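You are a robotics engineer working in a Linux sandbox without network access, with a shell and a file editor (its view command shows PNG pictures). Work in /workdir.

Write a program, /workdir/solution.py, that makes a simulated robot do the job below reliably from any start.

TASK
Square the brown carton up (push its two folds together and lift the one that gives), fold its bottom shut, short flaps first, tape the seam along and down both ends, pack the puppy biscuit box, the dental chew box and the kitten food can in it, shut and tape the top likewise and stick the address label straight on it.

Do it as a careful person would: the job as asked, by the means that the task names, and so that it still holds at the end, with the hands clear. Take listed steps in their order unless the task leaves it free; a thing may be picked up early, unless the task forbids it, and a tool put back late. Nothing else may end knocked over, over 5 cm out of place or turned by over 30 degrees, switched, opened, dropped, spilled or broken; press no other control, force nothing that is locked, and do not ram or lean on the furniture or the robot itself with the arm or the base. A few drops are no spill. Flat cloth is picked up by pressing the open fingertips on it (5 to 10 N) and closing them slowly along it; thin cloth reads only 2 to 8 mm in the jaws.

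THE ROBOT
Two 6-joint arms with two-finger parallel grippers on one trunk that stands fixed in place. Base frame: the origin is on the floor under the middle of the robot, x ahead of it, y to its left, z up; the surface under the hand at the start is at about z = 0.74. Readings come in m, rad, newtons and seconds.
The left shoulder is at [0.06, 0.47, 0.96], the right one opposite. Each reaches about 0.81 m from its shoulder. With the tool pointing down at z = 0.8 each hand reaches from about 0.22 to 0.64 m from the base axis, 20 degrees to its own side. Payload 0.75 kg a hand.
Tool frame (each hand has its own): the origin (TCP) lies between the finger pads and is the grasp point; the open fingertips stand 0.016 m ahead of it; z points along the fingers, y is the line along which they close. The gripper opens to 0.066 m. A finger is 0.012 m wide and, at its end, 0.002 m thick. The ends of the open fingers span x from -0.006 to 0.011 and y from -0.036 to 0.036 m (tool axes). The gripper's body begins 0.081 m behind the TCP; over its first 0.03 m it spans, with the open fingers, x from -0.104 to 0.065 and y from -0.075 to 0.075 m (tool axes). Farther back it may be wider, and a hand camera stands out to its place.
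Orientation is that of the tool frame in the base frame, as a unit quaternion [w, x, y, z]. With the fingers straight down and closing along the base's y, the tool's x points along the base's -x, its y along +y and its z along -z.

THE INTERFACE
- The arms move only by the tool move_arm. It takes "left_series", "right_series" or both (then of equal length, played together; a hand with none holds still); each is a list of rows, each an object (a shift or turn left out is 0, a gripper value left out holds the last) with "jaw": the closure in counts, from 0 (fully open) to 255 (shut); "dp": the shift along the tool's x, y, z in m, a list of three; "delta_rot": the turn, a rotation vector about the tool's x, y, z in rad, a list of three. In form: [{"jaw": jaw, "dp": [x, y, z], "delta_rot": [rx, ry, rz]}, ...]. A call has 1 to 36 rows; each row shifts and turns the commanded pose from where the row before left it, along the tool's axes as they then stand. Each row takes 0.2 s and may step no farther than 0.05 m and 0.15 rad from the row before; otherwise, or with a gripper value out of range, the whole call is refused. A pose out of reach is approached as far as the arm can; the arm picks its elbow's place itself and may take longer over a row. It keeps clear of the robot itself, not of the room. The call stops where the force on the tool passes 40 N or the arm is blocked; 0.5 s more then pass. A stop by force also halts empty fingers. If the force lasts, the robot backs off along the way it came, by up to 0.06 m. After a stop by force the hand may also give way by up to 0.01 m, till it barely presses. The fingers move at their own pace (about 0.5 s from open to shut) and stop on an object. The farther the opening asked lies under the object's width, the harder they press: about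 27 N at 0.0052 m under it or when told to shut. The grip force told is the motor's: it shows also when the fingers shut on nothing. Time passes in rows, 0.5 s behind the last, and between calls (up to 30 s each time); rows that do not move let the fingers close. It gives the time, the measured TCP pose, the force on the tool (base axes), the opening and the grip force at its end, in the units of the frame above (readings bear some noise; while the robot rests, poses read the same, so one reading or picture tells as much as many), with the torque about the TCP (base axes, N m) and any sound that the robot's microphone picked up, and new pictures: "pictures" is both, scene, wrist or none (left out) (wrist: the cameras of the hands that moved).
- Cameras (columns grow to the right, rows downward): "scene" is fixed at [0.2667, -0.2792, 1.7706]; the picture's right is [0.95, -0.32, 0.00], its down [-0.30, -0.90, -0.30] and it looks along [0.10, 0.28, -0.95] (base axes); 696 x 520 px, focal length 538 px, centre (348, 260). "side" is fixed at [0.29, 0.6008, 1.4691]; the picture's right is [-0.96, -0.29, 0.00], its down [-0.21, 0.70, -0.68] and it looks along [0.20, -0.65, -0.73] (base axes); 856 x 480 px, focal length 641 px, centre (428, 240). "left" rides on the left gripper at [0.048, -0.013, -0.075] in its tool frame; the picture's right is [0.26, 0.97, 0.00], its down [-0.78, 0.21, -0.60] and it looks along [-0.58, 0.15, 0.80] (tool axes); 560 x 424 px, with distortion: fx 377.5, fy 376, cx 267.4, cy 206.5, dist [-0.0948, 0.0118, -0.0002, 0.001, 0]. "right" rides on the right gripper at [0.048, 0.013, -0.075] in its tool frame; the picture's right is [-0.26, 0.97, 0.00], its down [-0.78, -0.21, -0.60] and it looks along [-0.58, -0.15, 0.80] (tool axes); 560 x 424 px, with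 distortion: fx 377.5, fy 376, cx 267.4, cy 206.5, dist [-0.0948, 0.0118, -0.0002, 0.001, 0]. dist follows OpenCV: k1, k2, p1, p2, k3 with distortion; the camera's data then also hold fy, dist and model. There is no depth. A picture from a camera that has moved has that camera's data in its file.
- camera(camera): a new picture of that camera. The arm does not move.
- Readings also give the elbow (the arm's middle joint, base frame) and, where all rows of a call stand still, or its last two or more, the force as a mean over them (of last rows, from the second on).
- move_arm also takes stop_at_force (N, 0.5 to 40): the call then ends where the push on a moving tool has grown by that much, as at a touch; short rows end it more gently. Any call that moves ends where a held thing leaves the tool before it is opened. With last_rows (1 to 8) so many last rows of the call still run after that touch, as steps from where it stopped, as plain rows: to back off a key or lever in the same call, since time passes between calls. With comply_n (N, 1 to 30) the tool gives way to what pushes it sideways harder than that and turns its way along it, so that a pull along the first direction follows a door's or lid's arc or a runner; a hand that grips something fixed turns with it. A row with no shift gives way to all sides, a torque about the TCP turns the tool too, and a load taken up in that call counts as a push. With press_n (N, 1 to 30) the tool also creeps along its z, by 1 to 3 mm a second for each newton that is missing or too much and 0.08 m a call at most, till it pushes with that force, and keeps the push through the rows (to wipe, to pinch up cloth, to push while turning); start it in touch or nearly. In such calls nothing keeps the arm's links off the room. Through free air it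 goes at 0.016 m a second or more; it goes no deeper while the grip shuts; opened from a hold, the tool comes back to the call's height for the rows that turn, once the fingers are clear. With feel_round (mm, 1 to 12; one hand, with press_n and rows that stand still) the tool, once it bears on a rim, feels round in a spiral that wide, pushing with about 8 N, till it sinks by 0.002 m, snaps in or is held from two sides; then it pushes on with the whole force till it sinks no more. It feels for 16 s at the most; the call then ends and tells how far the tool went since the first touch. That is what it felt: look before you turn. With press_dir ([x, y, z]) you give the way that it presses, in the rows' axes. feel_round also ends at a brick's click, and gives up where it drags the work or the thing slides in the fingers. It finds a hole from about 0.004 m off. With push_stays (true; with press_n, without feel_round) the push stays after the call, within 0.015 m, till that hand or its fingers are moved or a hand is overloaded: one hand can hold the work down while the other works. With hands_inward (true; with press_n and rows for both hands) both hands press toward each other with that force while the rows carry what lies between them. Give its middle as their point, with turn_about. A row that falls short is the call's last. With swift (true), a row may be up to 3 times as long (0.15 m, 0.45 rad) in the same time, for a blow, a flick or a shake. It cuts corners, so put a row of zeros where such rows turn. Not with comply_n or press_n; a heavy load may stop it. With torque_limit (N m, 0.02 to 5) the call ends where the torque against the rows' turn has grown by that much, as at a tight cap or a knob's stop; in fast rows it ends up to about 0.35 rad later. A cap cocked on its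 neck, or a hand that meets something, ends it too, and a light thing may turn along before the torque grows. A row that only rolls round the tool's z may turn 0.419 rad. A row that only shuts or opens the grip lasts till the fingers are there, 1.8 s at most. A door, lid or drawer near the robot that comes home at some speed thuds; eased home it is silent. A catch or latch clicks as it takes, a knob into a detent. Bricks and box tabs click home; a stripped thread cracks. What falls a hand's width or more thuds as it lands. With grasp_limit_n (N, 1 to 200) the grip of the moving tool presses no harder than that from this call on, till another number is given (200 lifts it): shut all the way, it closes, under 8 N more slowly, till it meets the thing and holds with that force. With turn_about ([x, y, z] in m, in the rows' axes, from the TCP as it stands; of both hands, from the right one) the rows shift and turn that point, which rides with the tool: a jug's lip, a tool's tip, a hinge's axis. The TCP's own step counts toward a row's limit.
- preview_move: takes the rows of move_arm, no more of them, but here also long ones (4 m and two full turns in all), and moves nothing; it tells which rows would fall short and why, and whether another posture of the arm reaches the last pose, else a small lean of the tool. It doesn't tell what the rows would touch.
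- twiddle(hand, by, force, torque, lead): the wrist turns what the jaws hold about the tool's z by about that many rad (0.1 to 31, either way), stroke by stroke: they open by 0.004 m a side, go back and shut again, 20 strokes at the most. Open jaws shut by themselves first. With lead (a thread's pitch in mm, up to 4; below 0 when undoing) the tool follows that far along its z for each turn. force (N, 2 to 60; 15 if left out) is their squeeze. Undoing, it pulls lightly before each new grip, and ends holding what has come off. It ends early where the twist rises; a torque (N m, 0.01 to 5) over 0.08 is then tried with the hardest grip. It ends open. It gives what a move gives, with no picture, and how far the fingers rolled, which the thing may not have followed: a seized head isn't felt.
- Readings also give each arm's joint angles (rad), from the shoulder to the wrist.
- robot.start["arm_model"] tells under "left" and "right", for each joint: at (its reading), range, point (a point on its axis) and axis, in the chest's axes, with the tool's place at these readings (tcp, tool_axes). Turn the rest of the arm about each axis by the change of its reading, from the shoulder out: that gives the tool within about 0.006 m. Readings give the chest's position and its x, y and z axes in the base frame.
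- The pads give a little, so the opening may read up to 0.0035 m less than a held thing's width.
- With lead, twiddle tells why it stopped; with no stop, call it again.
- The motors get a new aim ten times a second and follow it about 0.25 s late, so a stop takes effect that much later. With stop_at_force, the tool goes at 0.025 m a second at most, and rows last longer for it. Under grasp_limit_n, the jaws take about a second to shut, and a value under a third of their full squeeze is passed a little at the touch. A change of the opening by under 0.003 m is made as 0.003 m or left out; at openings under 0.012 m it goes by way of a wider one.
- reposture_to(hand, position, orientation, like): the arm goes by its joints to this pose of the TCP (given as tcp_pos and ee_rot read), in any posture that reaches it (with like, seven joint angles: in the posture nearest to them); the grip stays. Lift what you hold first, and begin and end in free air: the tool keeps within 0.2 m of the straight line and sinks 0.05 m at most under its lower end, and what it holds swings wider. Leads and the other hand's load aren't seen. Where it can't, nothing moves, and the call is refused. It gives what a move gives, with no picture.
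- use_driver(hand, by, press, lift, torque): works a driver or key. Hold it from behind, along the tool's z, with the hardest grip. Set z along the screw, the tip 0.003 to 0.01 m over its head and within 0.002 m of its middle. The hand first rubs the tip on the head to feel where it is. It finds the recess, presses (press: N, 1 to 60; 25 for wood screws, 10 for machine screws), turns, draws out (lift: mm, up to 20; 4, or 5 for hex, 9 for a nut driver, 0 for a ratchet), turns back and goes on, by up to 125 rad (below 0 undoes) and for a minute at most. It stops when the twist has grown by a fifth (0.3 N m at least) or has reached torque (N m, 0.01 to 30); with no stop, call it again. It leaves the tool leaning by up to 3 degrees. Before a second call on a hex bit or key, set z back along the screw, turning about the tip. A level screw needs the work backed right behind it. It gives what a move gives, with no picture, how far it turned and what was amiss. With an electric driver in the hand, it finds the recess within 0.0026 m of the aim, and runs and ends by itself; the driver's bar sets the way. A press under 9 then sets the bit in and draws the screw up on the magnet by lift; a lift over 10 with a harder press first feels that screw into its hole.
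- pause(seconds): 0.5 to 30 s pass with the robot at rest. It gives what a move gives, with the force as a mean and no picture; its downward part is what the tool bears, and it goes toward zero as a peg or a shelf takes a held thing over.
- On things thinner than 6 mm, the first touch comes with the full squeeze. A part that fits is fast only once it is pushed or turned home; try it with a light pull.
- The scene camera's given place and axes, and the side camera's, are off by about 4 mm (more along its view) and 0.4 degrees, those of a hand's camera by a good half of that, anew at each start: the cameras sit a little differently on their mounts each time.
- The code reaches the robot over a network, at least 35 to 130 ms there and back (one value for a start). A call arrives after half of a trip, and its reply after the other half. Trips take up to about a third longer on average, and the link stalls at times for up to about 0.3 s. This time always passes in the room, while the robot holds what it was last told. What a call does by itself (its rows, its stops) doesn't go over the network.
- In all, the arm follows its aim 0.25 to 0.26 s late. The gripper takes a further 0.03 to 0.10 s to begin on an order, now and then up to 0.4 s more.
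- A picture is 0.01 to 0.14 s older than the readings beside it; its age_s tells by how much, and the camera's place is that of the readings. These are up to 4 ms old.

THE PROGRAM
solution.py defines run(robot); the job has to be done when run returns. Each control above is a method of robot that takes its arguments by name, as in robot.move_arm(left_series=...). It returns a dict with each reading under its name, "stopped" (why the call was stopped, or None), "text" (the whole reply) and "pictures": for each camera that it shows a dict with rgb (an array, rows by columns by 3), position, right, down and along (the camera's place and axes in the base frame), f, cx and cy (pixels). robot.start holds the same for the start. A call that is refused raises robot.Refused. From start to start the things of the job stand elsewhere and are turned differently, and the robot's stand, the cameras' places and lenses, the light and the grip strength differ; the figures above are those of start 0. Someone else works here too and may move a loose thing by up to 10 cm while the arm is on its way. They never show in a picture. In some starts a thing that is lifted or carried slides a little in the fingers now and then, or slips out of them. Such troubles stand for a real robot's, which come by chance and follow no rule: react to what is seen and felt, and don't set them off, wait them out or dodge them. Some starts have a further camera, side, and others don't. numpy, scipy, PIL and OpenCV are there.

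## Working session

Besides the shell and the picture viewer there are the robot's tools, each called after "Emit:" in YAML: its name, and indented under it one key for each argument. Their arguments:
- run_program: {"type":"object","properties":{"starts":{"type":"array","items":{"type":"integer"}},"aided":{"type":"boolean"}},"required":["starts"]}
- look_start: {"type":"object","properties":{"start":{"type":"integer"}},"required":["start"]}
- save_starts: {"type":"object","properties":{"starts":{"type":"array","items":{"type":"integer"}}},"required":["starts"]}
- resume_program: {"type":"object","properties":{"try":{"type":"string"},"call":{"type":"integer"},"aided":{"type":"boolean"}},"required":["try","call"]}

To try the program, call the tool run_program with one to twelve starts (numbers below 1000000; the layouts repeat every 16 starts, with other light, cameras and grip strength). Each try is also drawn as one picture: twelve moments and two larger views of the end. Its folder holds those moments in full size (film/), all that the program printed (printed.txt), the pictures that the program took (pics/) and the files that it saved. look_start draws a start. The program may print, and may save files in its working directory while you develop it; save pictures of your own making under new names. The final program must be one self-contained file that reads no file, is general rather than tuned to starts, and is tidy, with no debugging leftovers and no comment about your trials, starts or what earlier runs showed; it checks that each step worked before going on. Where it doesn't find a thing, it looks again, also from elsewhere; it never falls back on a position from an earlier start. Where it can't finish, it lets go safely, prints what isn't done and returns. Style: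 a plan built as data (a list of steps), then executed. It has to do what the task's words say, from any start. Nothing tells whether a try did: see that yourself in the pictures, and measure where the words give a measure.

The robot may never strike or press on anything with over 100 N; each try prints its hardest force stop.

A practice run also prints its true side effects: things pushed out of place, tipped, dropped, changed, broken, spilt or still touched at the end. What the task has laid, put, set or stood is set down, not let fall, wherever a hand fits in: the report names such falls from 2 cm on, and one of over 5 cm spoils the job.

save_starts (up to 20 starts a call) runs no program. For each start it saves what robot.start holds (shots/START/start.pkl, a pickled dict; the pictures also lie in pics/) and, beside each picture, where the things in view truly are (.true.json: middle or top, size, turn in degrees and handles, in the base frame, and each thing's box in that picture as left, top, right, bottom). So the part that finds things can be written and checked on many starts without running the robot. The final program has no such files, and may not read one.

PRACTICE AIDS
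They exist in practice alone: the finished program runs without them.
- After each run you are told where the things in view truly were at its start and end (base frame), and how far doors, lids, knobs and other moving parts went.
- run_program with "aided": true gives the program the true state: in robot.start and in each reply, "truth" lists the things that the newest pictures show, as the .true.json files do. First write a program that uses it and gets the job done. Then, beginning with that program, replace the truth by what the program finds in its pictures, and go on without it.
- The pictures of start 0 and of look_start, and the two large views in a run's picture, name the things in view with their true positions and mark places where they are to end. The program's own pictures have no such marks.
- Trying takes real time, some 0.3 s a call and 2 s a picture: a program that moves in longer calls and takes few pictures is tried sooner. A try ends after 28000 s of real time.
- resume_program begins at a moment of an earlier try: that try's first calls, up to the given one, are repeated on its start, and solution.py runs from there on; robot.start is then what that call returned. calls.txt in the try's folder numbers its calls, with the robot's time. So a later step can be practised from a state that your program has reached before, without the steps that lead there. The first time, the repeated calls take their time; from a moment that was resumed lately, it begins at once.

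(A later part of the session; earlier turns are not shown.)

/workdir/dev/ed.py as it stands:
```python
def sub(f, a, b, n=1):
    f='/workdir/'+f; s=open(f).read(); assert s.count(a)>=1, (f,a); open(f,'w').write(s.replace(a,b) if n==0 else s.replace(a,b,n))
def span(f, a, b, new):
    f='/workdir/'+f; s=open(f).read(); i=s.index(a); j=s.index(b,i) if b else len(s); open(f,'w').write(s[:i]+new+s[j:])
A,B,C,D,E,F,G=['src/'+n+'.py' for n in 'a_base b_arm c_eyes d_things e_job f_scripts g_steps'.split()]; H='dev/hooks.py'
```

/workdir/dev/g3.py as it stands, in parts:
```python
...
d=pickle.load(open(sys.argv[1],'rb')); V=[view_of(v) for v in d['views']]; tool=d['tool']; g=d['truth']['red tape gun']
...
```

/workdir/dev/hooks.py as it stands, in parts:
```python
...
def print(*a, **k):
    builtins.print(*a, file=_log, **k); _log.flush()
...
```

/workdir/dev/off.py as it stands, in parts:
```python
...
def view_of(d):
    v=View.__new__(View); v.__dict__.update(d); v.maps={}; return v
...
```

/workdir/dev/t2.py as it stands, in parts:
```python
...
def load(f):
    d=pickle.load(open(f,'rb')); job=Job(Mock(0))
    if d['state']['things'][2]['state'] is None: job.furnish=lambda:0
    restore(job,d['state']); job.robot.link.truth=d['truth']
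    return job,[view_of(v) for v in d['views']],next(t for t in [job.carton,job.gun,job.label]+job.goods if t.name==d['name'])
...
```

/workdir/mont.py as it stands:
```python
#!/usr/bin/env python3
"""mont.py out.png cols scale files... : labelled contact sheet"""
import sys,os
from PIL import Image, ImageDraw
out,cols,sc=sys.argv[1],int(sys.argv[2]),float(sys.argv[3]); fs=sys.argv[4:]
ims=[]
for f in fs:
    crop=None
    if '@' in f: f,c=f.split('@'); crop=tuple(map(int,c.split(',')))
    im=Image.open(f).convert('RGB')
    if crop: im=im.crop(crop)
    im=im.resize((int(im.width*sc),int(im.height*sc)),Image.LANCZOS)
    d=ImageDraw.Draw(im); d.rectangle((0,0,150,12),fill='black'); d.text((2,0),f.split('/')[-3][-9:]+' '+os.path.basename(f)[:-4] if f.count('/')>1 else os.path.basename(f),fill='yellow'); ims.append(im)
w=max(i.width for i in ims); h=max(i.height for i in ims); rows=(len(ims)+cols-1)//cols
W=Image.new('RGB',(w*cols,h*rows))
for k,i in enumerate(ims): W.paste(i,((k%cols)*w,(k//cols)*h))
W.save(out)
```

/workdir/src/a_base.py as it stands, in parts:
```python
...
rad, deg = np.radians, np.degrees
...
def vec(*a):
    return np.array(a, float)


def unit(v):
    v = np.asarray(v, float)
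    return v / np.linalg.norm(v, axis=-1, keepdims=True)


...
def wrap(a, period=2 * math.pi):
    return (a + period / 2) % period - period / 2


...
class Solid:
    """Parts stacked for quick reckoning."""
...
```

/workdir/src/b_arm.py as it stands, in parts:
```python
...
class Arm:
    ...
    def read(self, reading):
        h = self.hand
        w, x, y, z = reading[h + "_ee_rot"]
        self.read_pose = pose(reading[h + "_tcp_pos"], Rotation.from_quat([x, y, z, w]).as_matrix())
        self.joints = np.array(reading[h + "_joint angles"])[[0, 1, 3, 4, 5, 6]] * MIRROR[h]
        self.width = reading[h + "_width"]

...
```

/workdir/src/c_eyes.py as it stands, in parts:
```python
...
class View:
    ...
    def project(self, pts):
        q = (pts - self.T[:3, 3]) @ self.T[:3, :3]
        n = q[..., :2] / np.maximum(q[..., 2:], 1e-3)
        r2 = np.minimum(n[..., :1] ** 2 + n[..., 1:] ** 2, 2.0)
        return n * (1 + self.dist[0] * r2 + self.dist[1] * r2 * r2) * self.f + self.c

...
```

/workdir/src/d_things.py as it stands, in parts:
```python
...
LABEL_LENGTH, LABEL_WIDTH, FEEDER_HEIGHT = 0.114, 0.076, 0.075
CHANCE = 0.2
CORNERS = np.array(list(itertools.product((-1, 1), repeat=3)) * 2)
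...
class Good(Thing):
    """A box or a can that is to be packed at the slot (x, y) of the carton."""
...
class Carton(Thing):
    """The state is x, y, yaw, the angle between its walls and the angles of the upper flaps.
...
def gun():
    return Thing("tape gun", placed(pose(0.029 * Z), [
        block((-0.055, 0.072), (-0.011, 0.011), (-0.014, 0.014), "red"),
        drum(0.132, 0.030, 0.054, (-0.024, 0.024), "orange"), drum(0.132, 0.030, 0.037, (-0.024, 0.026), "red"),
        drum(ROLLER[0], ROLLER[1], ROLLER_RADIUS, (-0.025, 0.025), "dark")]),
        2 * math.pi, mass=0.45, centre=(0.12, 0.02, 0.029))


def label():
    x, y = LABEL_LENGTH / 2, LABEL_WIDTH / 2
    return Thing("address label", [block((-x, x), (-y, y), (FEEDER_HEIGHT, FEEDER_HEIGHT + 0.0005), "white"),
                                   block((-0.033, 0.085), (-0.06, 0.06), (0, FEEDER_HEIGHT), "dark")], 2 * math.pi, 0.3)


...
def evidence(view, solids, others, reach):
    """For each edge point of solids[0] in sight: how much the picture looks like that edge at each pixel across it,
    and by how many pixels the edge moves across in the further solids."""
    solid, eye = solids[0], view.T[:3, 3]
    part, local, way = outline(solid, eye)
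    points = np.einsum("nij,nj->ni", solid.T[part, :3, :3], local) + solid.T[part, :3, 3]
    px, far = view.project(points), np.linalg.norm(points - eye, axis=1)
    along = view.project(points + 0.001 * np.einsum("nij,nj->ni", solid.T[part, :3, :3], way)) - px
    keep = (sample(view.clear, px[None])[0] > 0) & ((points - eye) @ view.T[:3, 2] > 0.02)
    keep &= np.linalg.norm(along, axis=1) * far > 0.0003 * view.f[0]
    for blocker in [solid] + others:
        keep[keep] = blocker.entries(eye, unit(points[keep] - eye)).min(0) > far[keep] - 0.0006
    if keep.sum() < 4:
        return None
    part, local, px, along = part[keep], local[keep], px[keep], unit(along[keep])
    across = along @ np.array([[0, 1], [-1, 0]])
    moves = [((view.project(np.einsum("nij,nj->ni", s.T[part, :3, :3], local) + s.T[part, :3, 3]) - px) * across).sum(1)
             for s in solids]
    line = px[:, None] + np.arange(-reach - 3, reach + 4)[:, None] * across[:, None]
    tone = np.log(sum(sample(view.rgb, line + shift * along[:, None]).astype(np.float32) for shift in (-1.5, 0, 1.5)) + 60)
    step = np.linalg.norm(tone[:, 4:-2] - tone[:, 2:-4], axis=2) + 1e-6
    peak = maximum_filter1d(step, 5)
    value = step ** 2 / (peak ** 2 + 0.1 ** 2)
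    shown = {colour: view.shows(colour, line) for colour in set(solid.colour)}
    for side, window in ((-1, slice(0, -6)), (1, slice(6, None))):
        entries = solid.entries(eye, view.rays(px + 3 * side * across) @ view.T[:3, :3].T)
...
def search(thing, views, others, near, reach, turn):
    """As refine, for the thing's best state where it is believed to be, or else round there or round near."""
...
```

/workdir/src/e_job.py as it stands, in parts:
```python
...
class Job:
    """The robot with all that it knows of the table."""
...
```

View /workdir/runs/121_start1/film.png

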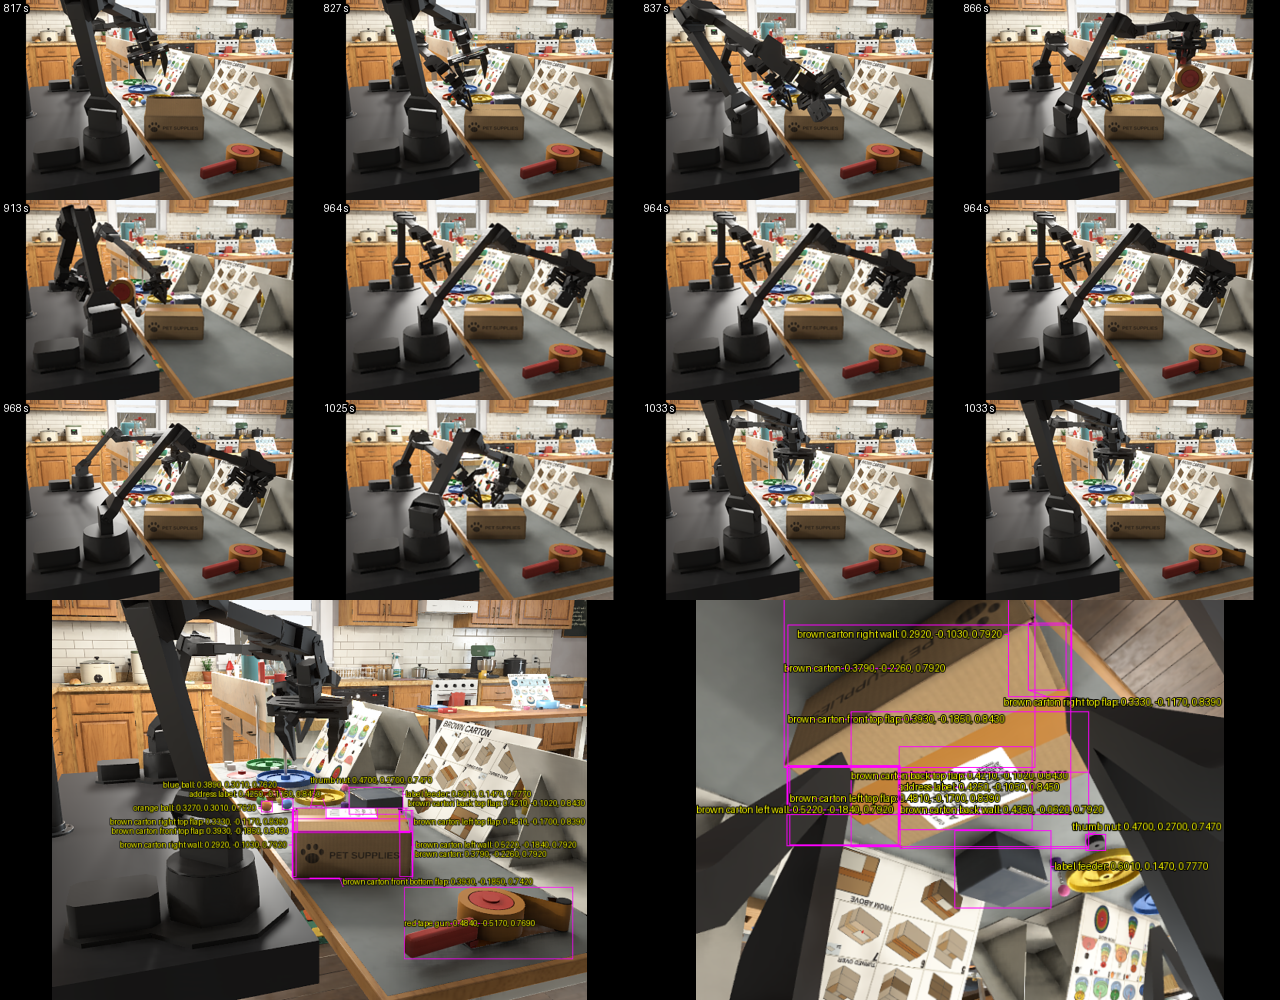

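```bash
cd /workdir; ls runs/121_start1/pics | tail -22 | tr '\n' ' '; P=runs/121_start1/pics; ./mont.py /tmp/m.png 2 1 $(ls $P/*left.png | tail -4 | head -1) $(ls $P/*right.png | tail -2 | head -1) $(ls $P/*left.png | tail -1) $(ls $P/*right.png | tail -1)
```

```text
523_right.json 523_right.png 524_scene.json 524_scene.png 525_side.json 525_side.png 527_left.json 527_left.png 528_scene.json 528_scene.png 529_side.json 529_side.png 531_left.json 531_left.png 552_left.json 552_left.png 553_right.json 553_right.png 554_scene.json 554_scene.png 555_side.json 555_side.png 
```

View /tmp/m.png

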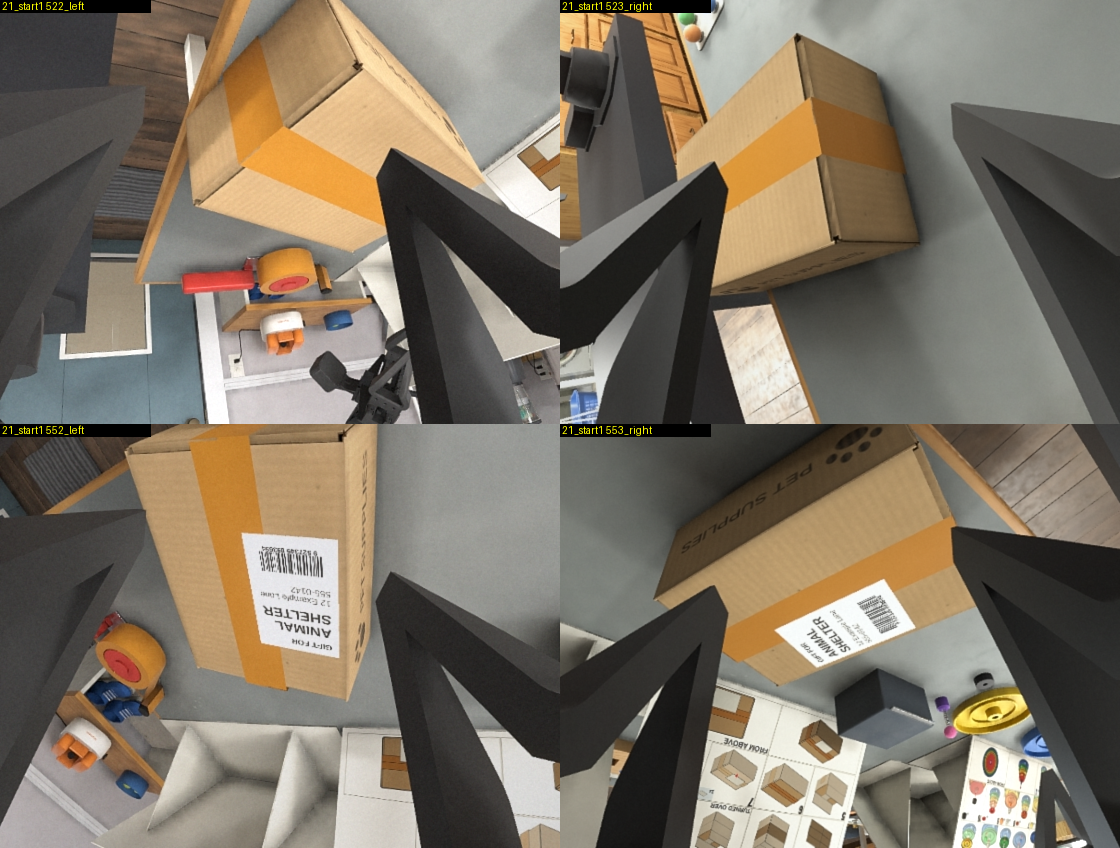

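```bash
cd /workdir; ls runs/121_start1/pics | head -40 | grep png | tr '\n' ' '; cat dev/off.py | head -60; cat src/c_eyes.py | sed -n 1,110p
```

```text
454_side.png 459_right.png 460_scene.png 461_side.png 463_right.png 465_right.png 466_scene.png 467_side.png 469_right.png 478_left.png 479_right.png 480_scene.png 481_side.png 519_right.png 522_left.png 523_right.png 524_scene.png 525_side.png 527_left.png 528_scene.png import glob,pickle,sys,time,json
for f in sorted(glob.glob('/workdir/src/*.py')): exec(compile(open(f).read(),f,'exec'))
np.set_printoptions(suppress=True,precision=3,linewidth=220)
class Fake:
    class Refused(Exception): pass
    def __init__(s,start): s.start=start
def view_of(d):
    v=View.__new__(View); v.__dict__.update(d); v.maps={}; return v
class Mock:
    "kinematic stand-in for the robot"
    class Refused(Exception): pass
    def __init__(s,n):
        s.start=pickle.load(open(f'/workdir/shots/{n}/start.pkl','rb')); s.t=0; s.n=0; s.truth={}
        s.T={h:Arm(h,s.start).read_pose for h in HANDS}; s.w={h:OPEN for h in HANDS}; s.q={h:Arm(h,s.start).joints for h in HANDS}; s.A={h:Arm(h,s.start) for h in HANDS}
    def reading(s):
        r=dict(time=round(s.t,1),stopped=None,text='',pictures={}); s.n+=1
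        for h in HANDS:
            q=solve(h,s.T[h])[0]; q=q-s.A[h].weight_lag(q); s.q[h]=q; T=forward(h,q)[0]; x,y,z,w=Rotation.from_matrix(T[:3,:3]).as_quat()
            r.update({h+'_tcp_pos':T[:3,3].tolist(),h+'_ee_rot':[w,x,y,z],h+'_joint angles':np.insert(q*MIRROR[h],2,0).tolist(),h+'_wrist_force':[0,0,0],h+'_width':s.w[h]})
        return r
    def move_arm(s,left_series,right_series,grasp_limit_n=0):
        assert 1<=len(left_series)==len(right_series)<=36
        for h,rows in zip(HANDS,(left_series,right_series)):
            for r in rows:
                json.dumps(r); assert np.linalg.norm(r['dp'])<=0.05 and np.linalg.norm(r['delta_rot'])<=0.15 and 0<=r['jaw']<=255
                s.T[h]=s.T[h]@pose(r['dp'],rot(r['delta_rot'])); s.w[h]=OPEN*(1-r['jaw']/255)
        s.t+=0.2*len(left_series)+0.65; return s.reading()
    def reposture_to(s,hand,position,orientation,like):
        w,x,y,z=orientation; s.T[hand]=pose(position,Rotation.from_quat([x,y,z,w]).as_matrix()); s.t+=1; return s.reading()
    def camera(s,camera): s.n+=1; s.t+=0.1; return dict(text='',pictures={camera:s.start['pictures'][camera]})
def survey_of(run):
    d=pickle.load(open(f'/workdir/runs/{run}/views.pkl','rb')); r=Robot(Fake(d['start'])); e=Eyes(r); V=[view_of(v) for v in d['views']]
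    for v in V:
        if v.camera in HANDS:
            for f in np.split(fingers(OPEN),2): v.hide(apply(v.T@inv(e.mount[v.camera]),np.vstack([f,f+0.004*X])),12)
    return r,e,V,d['truth']

def draw(v,parts,box=None,size=(420,320),others=()):
    im=v.rgb[...,::-1].copy(); S=Solid(parts); k,p,d=outline(S,v.T[:3,3]); P=np.einsum('nij,nj->ni',S.T[k,:3,:3],p)+S.T[k,:3,3]
    e=v.T[:3,3]; ok=Solid(parts+list(others)).entries(e,unit(P-e)).min(0)>np.linalg.norm(P-e,axis=1)-0.0006; px=v.project(P[ok])
    lo,hi=px.min(0)-20,px.max(0)+20; lo=np.maximum(lo,0); hi=np.minimum(hi,im.shape[1::-1]); s=min(np.array(size)/np.maximum(hi-lo,30))
    im=cv2.warpAffine(im,np.array([[s,0,-lo[0]*s],[0,s,-lo[1]*s]]),size)
    for q in (px-lo)*s: cv2.circle(im,(int(round(q[0])),int(round(q[1]))),1,(255,255,0),-1)
    return im
def sheet(ims,cols,f='/workdir/v/m.png'):
    ims=list(ims); ims+=[ims[0]*0]*(-len(ims)%cols); cv2.imwrite(f,np.vstack([np.hstack(ims[i:i+cols]) for i in range(0,len(ims),cols)]))


# ---------------------------------------------------------------- the cameras

# Bounds of log(red / green), log(green / blue) and log(brightness), each against the picture's greys.
COLOURS = {"card": ((0.10, 0.60), (0.17, 1.20), (-1.8, 9)), "orange": ((0.28, 1.20), (0.33, 9), (-1.5, 9)),
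           "red": ((0.62, 9), (-0.3, 0.45), (-2, 9)), "green": ((-9, -0.22), (-9, 9), (-2, 9)),
           "purple": ((-0.1, 9), (-9, -0.18), (-2, 9)), "white": ((-0.13, 0.13), (-0.15, 0.17), (0.2, 9)),
           "grey": ((-0.10, 0.10), (-0.12, 0.14), (-0.6, 0.3)), "dark": ((-0.2, 0.12), (-0.3, 0.15), (-9, -0.3)),
           "any": ((-9, 9), (-9, 9), (-9, 9))}


class View:
    """A picture with its camera: T is the camera's pose (right, down, along) in the base frame."""

    def __init__(self, camera, data):
        self.camera, self.rgb = camera, np.ascontiguousarray(data["rgb"], np.uint8)
        u, _, vt = np.linalg.svd(np.column_stack([data["right"], data["down"], data["along"]]))
        self.T = self.read_pose = pose(data["position"], u @ vt)
        self.f, self.c = vec(data["f"], data.get("fy", data["f"])), vec(data["cx"], data["cy"])
        self.dist = np.asarray(data.get("dist", np.zeros(5)), float)
        self.clear = np.ones(self.rgb.shape[:2], np.uint8)
        self.joints, self.lag, self.maps = None, None, {}

    def project(self, pts):
        q = (pts - self.T[:3, 3]) @ self.T[:3, :3]
        n = q[..., :2] / np.maximum(q[..., 2:], 1e-3)
        r2 = np.minimum(n[..., :1] ** 2 + n[..., 1:] ** 2, 2.0)
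        return n * (1 + self.dist[0] * r2 + self.dist[1] * r2 * r2) * self.f + self.c

    def rays(self, px):
        """Unit rays through pixels, in the camera's axes."""
        n = bent = (px - self.c) / self.f
        for _ in range(6):
            r2 = (n * n).sum(-1, keepdims=True)
            n = bent / (1 + self.dist[0] * r2 + self.dist[1] * r2 * r2)
        return unit(np.concatenate([n, np.ones_like(n[..., :1])], -1))

    def hide(self, pts, rim):
        """Mark where a convex piece of the robot blocks the picture, with a rim of some pixels."""
        pts = pts[(pts - self.T[:3, 3]) @ self.T[:3, 2] > 0.01]
        if len(pts) > 2:
            hull = cv2.convexHull(self.project(pts).astype(np.int32))
            cv2.fillConvexPoly(self.clear, hull, 0)
            cv2.polylines(self.clear, [hull], True, 0, 2 * rim)

    def shows(self, colour, px):
        """How well a table of pixels shows a colour, or one of several joined by +, from 0 to 1."""
        if colour not in self.maps:
            r, g, b = np.log(cv2.blur(self.rgb, (3, 3)) + np.float32(8)).transpose(2, 0, 1)
            tones = np.stack([r - g, g - b, np.maximum(r, g)])
            some = tones[:, ::4, ::4][:, (self.clear[::4, ::4] > 0) & (g[::4, ::4] > math.log(70))]
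            some = some[:, (np.abs(some[0]) < 0.12) & (np.abs(some[1] - 0.04) < 0.15)]
            tones -= (np.median(some, axis=1) if some.shape[1] > 200 else vec(0, 0.04, 5))[:, None, None]
            inside = [np.minimum.reduce([np.minimum(tone - low, high - tone) for tone, (low, high) in
                                         zip(tones, COLOURS[name])]) for name in colour.split("+")]
            self.maps[colour] = (255 * np.clip(0.5 + np.max(inside, axis=0) / 0.08, 0, 1)).astype(np.uint8)
        return sample(self.maps[colour], px) / np.float32(255)


def sample(image, px):
    """An image's values at a table of pixels; 0 outside it."""
    return cv2.remap(image, np.ascontiguousarray(px, np.float32), None, cv2.INTER_LINEAR)


class Eyes:
    """The cameras, and how they and the arms' joints truly stand against their readings."""

    def __init__(self, robot):
        self.robot = robot
        start = {camera: View(camera, data) for camera, data in robot.link.start["pictures"].items()}
        self.fixed = [camera for camera in start if camera not in HANDS]
        self.mount = {hand: inv(robot.arm[hand].read_pose) @ start[hand].T for hand in HANDS}
        self.trim = {camera: np.eye(4) for camera in start}

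    def shoot(self, camera):
        view = View(camera, self.robot.link.camera(camera=camera)["pictures"][camera])
        if camera in HANDS:
            arm = self.robot.arm[camera]
            view.joints, view.lag = arm.joints, arm.weight_lag(arm.joints)
        view.T = self.place(view)
        for hand, arm in self.robot.arm.items():
            if hand != camera:
                for part in arm_parts(hand, arm.true_joints, arm.width):
                    view.hide(skin([part], 0.05), 5)
            elif arm.width > OPEN - 0.003:
                for finger in np.split(fingers(arm.width), 2):
                    view.hide(apply(arm.pose, np.vstack([finger, finger + 0.004 * X])), 12)
            else:
                view.clear[round(view.project(apply(arm.pose, TIP * Z))[1]) - 12:] = 0
        return view

    def place(self, view):
        """Where the camera truly was for a picture."""
        T = view.read_pose @ self.trim[view.camera]
        if view.camera not in HANDS:
            return T
        error = self.robot.arm[view.camera].error(view.lag)
        return forward(view.camera, view.joints + error)[0] @ inv(forward(view.camera, view.joints)[0]) @ T

    def poses(self, hand, eye, target):
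        """Tool poses, one for each roll, that show the target in the part of the picture above the fingers."""
        ahead = aim(target - eye, x=vec(0.01, -1, 0.02))
        return [pose(eye, ahead @ rz(roll) @ rx(rad(-11))) @ inv(self.mount[hand])
                for roll in rad(np.arange(0, 360, 15))]

    def calibrate(self, views):
        """Adjust the cameras' mounts and the joints so that the pictures agree. Returns the points that they show."""
        track, seen_in, rays = tracks(views)
        spread = np.concatenate([np.repeat([0.002, 0.004] if camera in HANDS else [0.005, 0.007], 3)
```

```bash
cd /workdir; P=runs/121_start1/pics; ./mont.py /tmp/m.png 3 0.8 $P/463_right.png $P/465_right.png $P/469_right.png $P/519_right.png $P/466_scene.png $P/467_side.png
```

```text
(no output)
```

View /tmp/m.png

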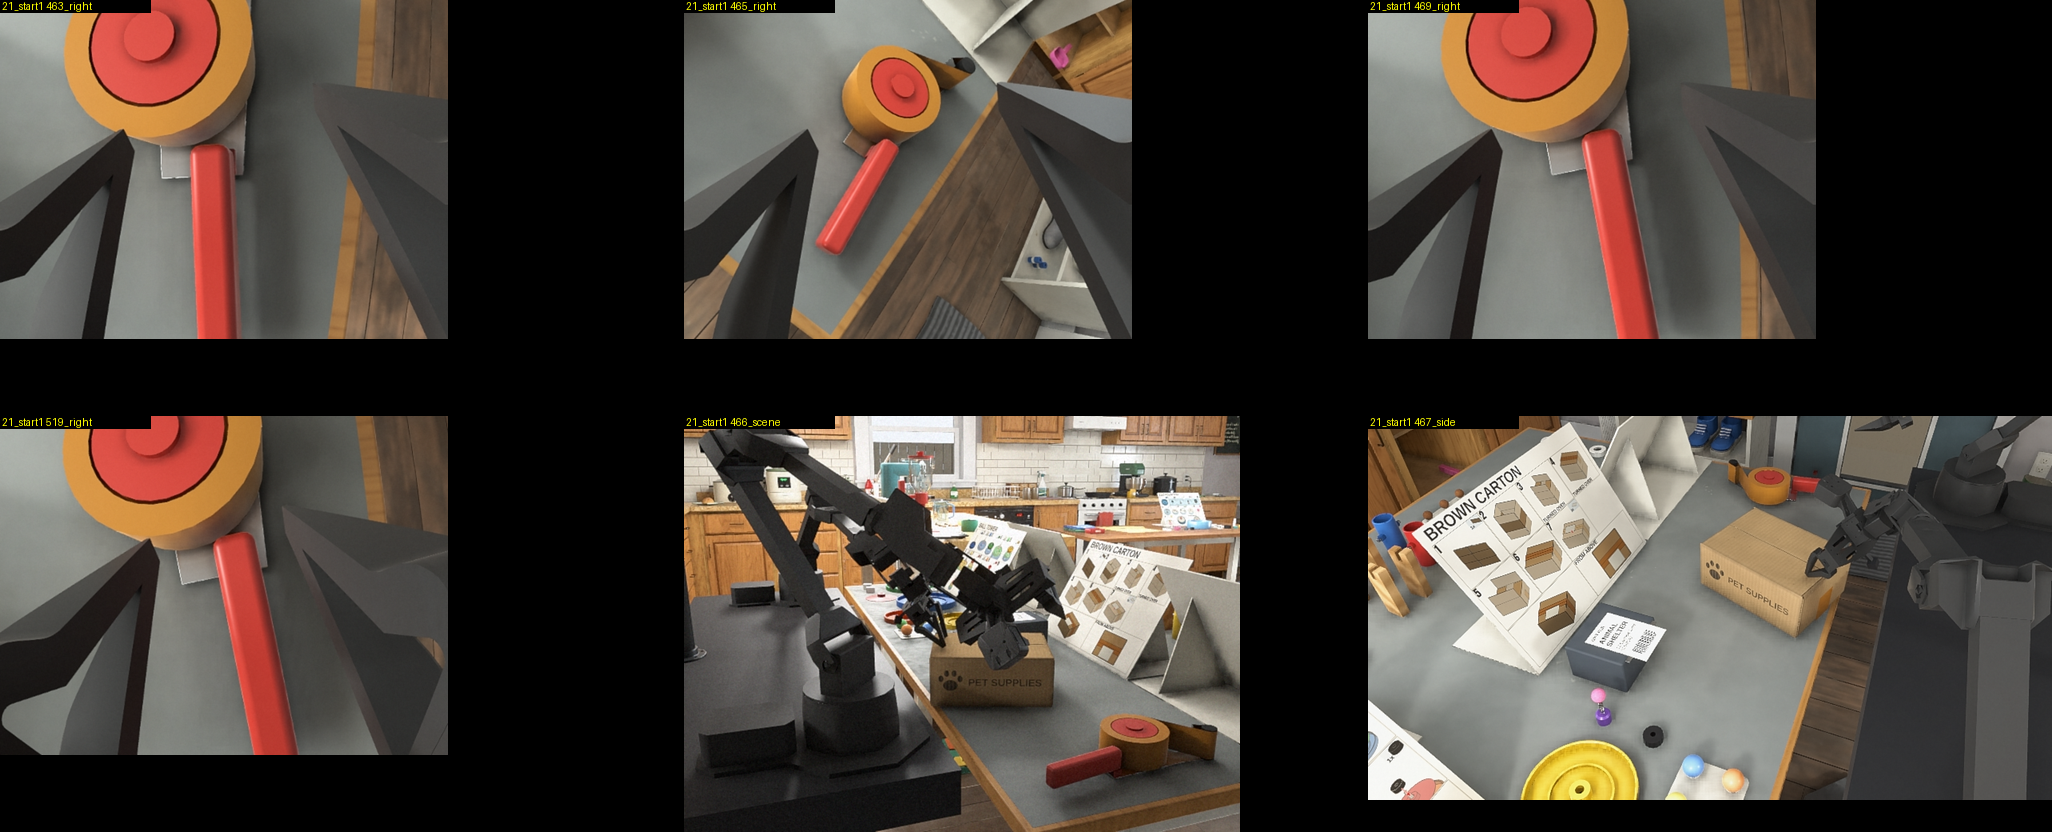

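```bash
cd /workdir; cat > /tmp/l.py <<'EOF'
import glob,pickle,collections
C=collections.defaultdict(list)
for f in sorted(glob.glob('/workdir/runs/1[0-9][0-9]_*/look*.pkl')):
    try: d=pickle.load(open(f,'rb'))
    except Exception as e: continue
    C[d['name']].append((f.split('runs/')[1][:-4].replace('_start','s').replace('/look',':'),len(d['views'])))
for k,v in C.items(): print(k,len(v),' '.join(f'{a}({n})' for a,n in v)[:700])
EOF
python3 /tmp/l.py; cat dev/g3.py; nproc; ls runs | tail -30 | tr '\n' ' '
```

```text
tape gun 14 101s7:171(1) 101s7:219(1) 102s7:171(1) 102s7:223(1) 103s7:179(1) 103s7:220(1) 106s3:159(1) 106s3:163(3) 106s3:167(3) 115s1:409(1) 116s1:413(1) 117s1:409(1) 118s1:409(1) 121s1:409(1)
brown carton 6 101s7:224(4) 102s7:228(4) 102s7:231(2) 103s7:177(3) 103s7:225(4) 103s7:237(4)
puppy biscuit box 6 110s1:242(3) 110s1:246(3) 110s1:250(3) 110s1:261(3) 110s1:267(1) 110s1:271(3)
exec(open('/workdir/dev/off.py').read())
d=pickle.load(open(sys.argv[1],'rb')); V=[view_of(v) for v in d['views']]; tool=d['tool']; g=d['truth']['red tape gun']
own=gun().own; shape=lambda s: placed(tool@inv(gun_grip(*s)),own)
ims=[]
for s in (vec(40.1,0.060,0.017),vec(40.5,0.052,0.017)):
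    G=tool@inv(gun_grip(*s)); print(s,apply(G,0.029*Z)-g['handles'][0],agreement(shape,s,V,[]),[np.round(agreement(shape,s,[v],[]),2) for v in V])
    for v in V[1:]:
        r=draw(v,shape(s)); ims.append(r)
cv2.imwrite('/workdir/v/g.png',np.vstack([np.hstack(ims[:3]),np.hstack(ims[3:])]))
2
095_start7 096_start7 097_start7 098_start7 099_start7 100_start7 101_start7 102_start7 103_start7 104_start7 105_start7 106_start0 106_start1 106_start2 106_start3 107_start1 108_start1 109_start1 110_start1 111_start1 112_start1 113_start1 114_start1 115_start1 116_start1 117_start1 118_start1 119_start1 120_start1 121_start1 
```

```bash
cd /workdir; cat > dev/l1.py <<'EOF'
exec(open('/workdir/dev/off.py').read())
for a in sys.argv[1:]:
  for f in sorted(glob.glob(f'/workdir/runs/{a}.pkl')):
    d=pickle.load(open(f,'rb')); V=[view_of(v) for v in d['views']]; S=d['state']
    job=Job.__new__(Job); things=[Carton(),gun(),label()]+[Good("puppy biscuit box", (0.105, 0.052, 0.038), "orange+white", (0.0, -0.05)),Good("dental chew box", (0.08, 0.045, 0.032), "green+white", (0.036, 0.05)),Good("kitten food can", (0.056, 0.056, 0.038), "purple+white", (-0.043, 0.05))]
    for t,s in zip(things,S['things']): t.__dict__.update({k:v for k,v in s.items() if k not in ('slot','sure','mass','centre')})
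    th=next(t for t in things if t.name==d['name']); others=[p for t in things if t is not th and t.name in S['names'] for p in t.parts]
    t=d['truth'].get('red tape gun' if 'gun' in th.name else th.name)
    if not t: continue
    c=vec(*(t['handles'][0] if 'gun' in th.name else t['centre'])); o=f.split('runs/')[1][:-4]+f' {len(V)}'
    for dx in ((0,0,0),(0.01,-0.008,0.1),(-0.015,0.01,-0.1)):
        th.state[:3]=c[0]+dx[0],c[1]+dx[1],th.state[2]+rad(wrap(t['yaw']-deg(th.state[2]),90))+dx[2]; t0=time.time()
        s,st,q=search(th,V,[Solid(others)],None,(0.12,0.12),0.6)
        o+=f' | {np.round(1000*(s[:2]-c[:2]))} {wrap(deg(s[2])-t["yaw"],90):5.1f} q{q:.2f} {time.time()-t0:.1f}s'
    print(o)
EOF
A="101_start7/look171 101_start7/look219 103_start7/look220 106_start3/look1[56]? 115_start1/look409 116_start1/look413"; python3 dev/l1.py $A
cat > /tmp/e.py <<'EOF'
import sys; sys.path.insert(0,'dev')
from ed import *
sub(D,'''    part, local, px, along = part[keep], local[keep], px[keep], unit(along[keep])
    across = along @ np.array([[0, 1], [-1, 0]])
    moves = [((view.project(np.einsum("nij,nj->ni", s.T[part, :3, :3], local) + s.T[part, :3, 3]) - px) * across).sum(1)
             for s in solids]''','''    grain = max(1, FINEST * view.f[0] / np.median(far[keep]))
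    part, local, px, along = part[keep], local[keep], px[keep], grain * unit(along[keep])
    across = along @ np.array([[0, 1], [-1, 0]])
    moves = [((view.project(np.einsum("nij,nj->ni", s.T[part, :3, :3], local) + s.T[part, :3, 3]) - px) * across).sum(1)
             / grain ** 2 for s in solids]''')
sub(D,'CHANCE = 0.2','CHANCE, FINEST = 0.2, 0.0007')
sub(D,'''like that edge at each pixel across it,
    and by how many pixels the edge moves across in the further solids."""''','''like that edge at each step across it,
    and by how many steps the edge moves across in the further solids. A step is a pixel, or more from close by."""''')
EOF
python3 /tmp/e.py; echo; python3 dev/l1.py $A
```

```text
101_start7/look171 1 | [ 1. -1.]  -0.0 q0.69 0.0s | [ 1. -1.]   0.1 q0.68 0.2s | [ 0. -1.]   0.1 q0.68 0.0s
101_start7/look219 1 | [ 2. -1.]  -0.3 q0.60 0.0s | [ 6. -8.]   2.8 q0.59 0.0s | [-5. 15.]  -7.6 q0.64 0.0s
103_start7/look220 1 | [ 1. -0.]   0.1 q0.63 0.0s | [ 5. -8.]   3.9 q0.63 0.0s | [-4. 11.]  -5.0 q0.63 0.0s
115_start1/look409 1 | [6. 3.]  -1.1 q0.42 0.2s | [ 5. 96.] -41.3 q0.40 0.2s | [  7. 101.] -43.4 q0.41 0.1s
116_start1/look413 1 | [6. 3.]  -1.0 q0.44 0.2s | [ 83. -75.] -43.5 q0.40 0.2s | [  7. 103.] -44.5 q0.39 0.2s

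101_start7/look171 1 | [ 1. -1.]   0.2 q0.77 0.0s | [ 1. -1.]   0.3 q0.77 0.2s | [ 1. -1.]   0.1 q0.77 0.0s
101_start7/look219 1 | [ 1. -1.]  -0.1 q0.72 0.0s | [ 5. -9.]   3.6 q0.70 0.0s | [-4. 10.]  -5.5 q0.72 0.0s
103_start7/look220 1 | [ 1. -1.]   0.2 q0.72 0.0s | [ 5. -8.]   3.7 q0.72 0.0s | [-5. 13.]  -6.3 q0.70 0.0s
115_start1/look409 1 | [5. 8.]  -2.8 q0.59 0.0s | [5. 7.]  -2.6 q0.60 0.0s | [4. 7.]  -3.2 q0.58 0.0s
116_start1/look413 1 | [5. 8.]  -2.8 q0.60 0.0s | [5. 8.]  -2.7 q0.61 0.2s | [5. 8.]  -2.9 q0.60 0.0s
```

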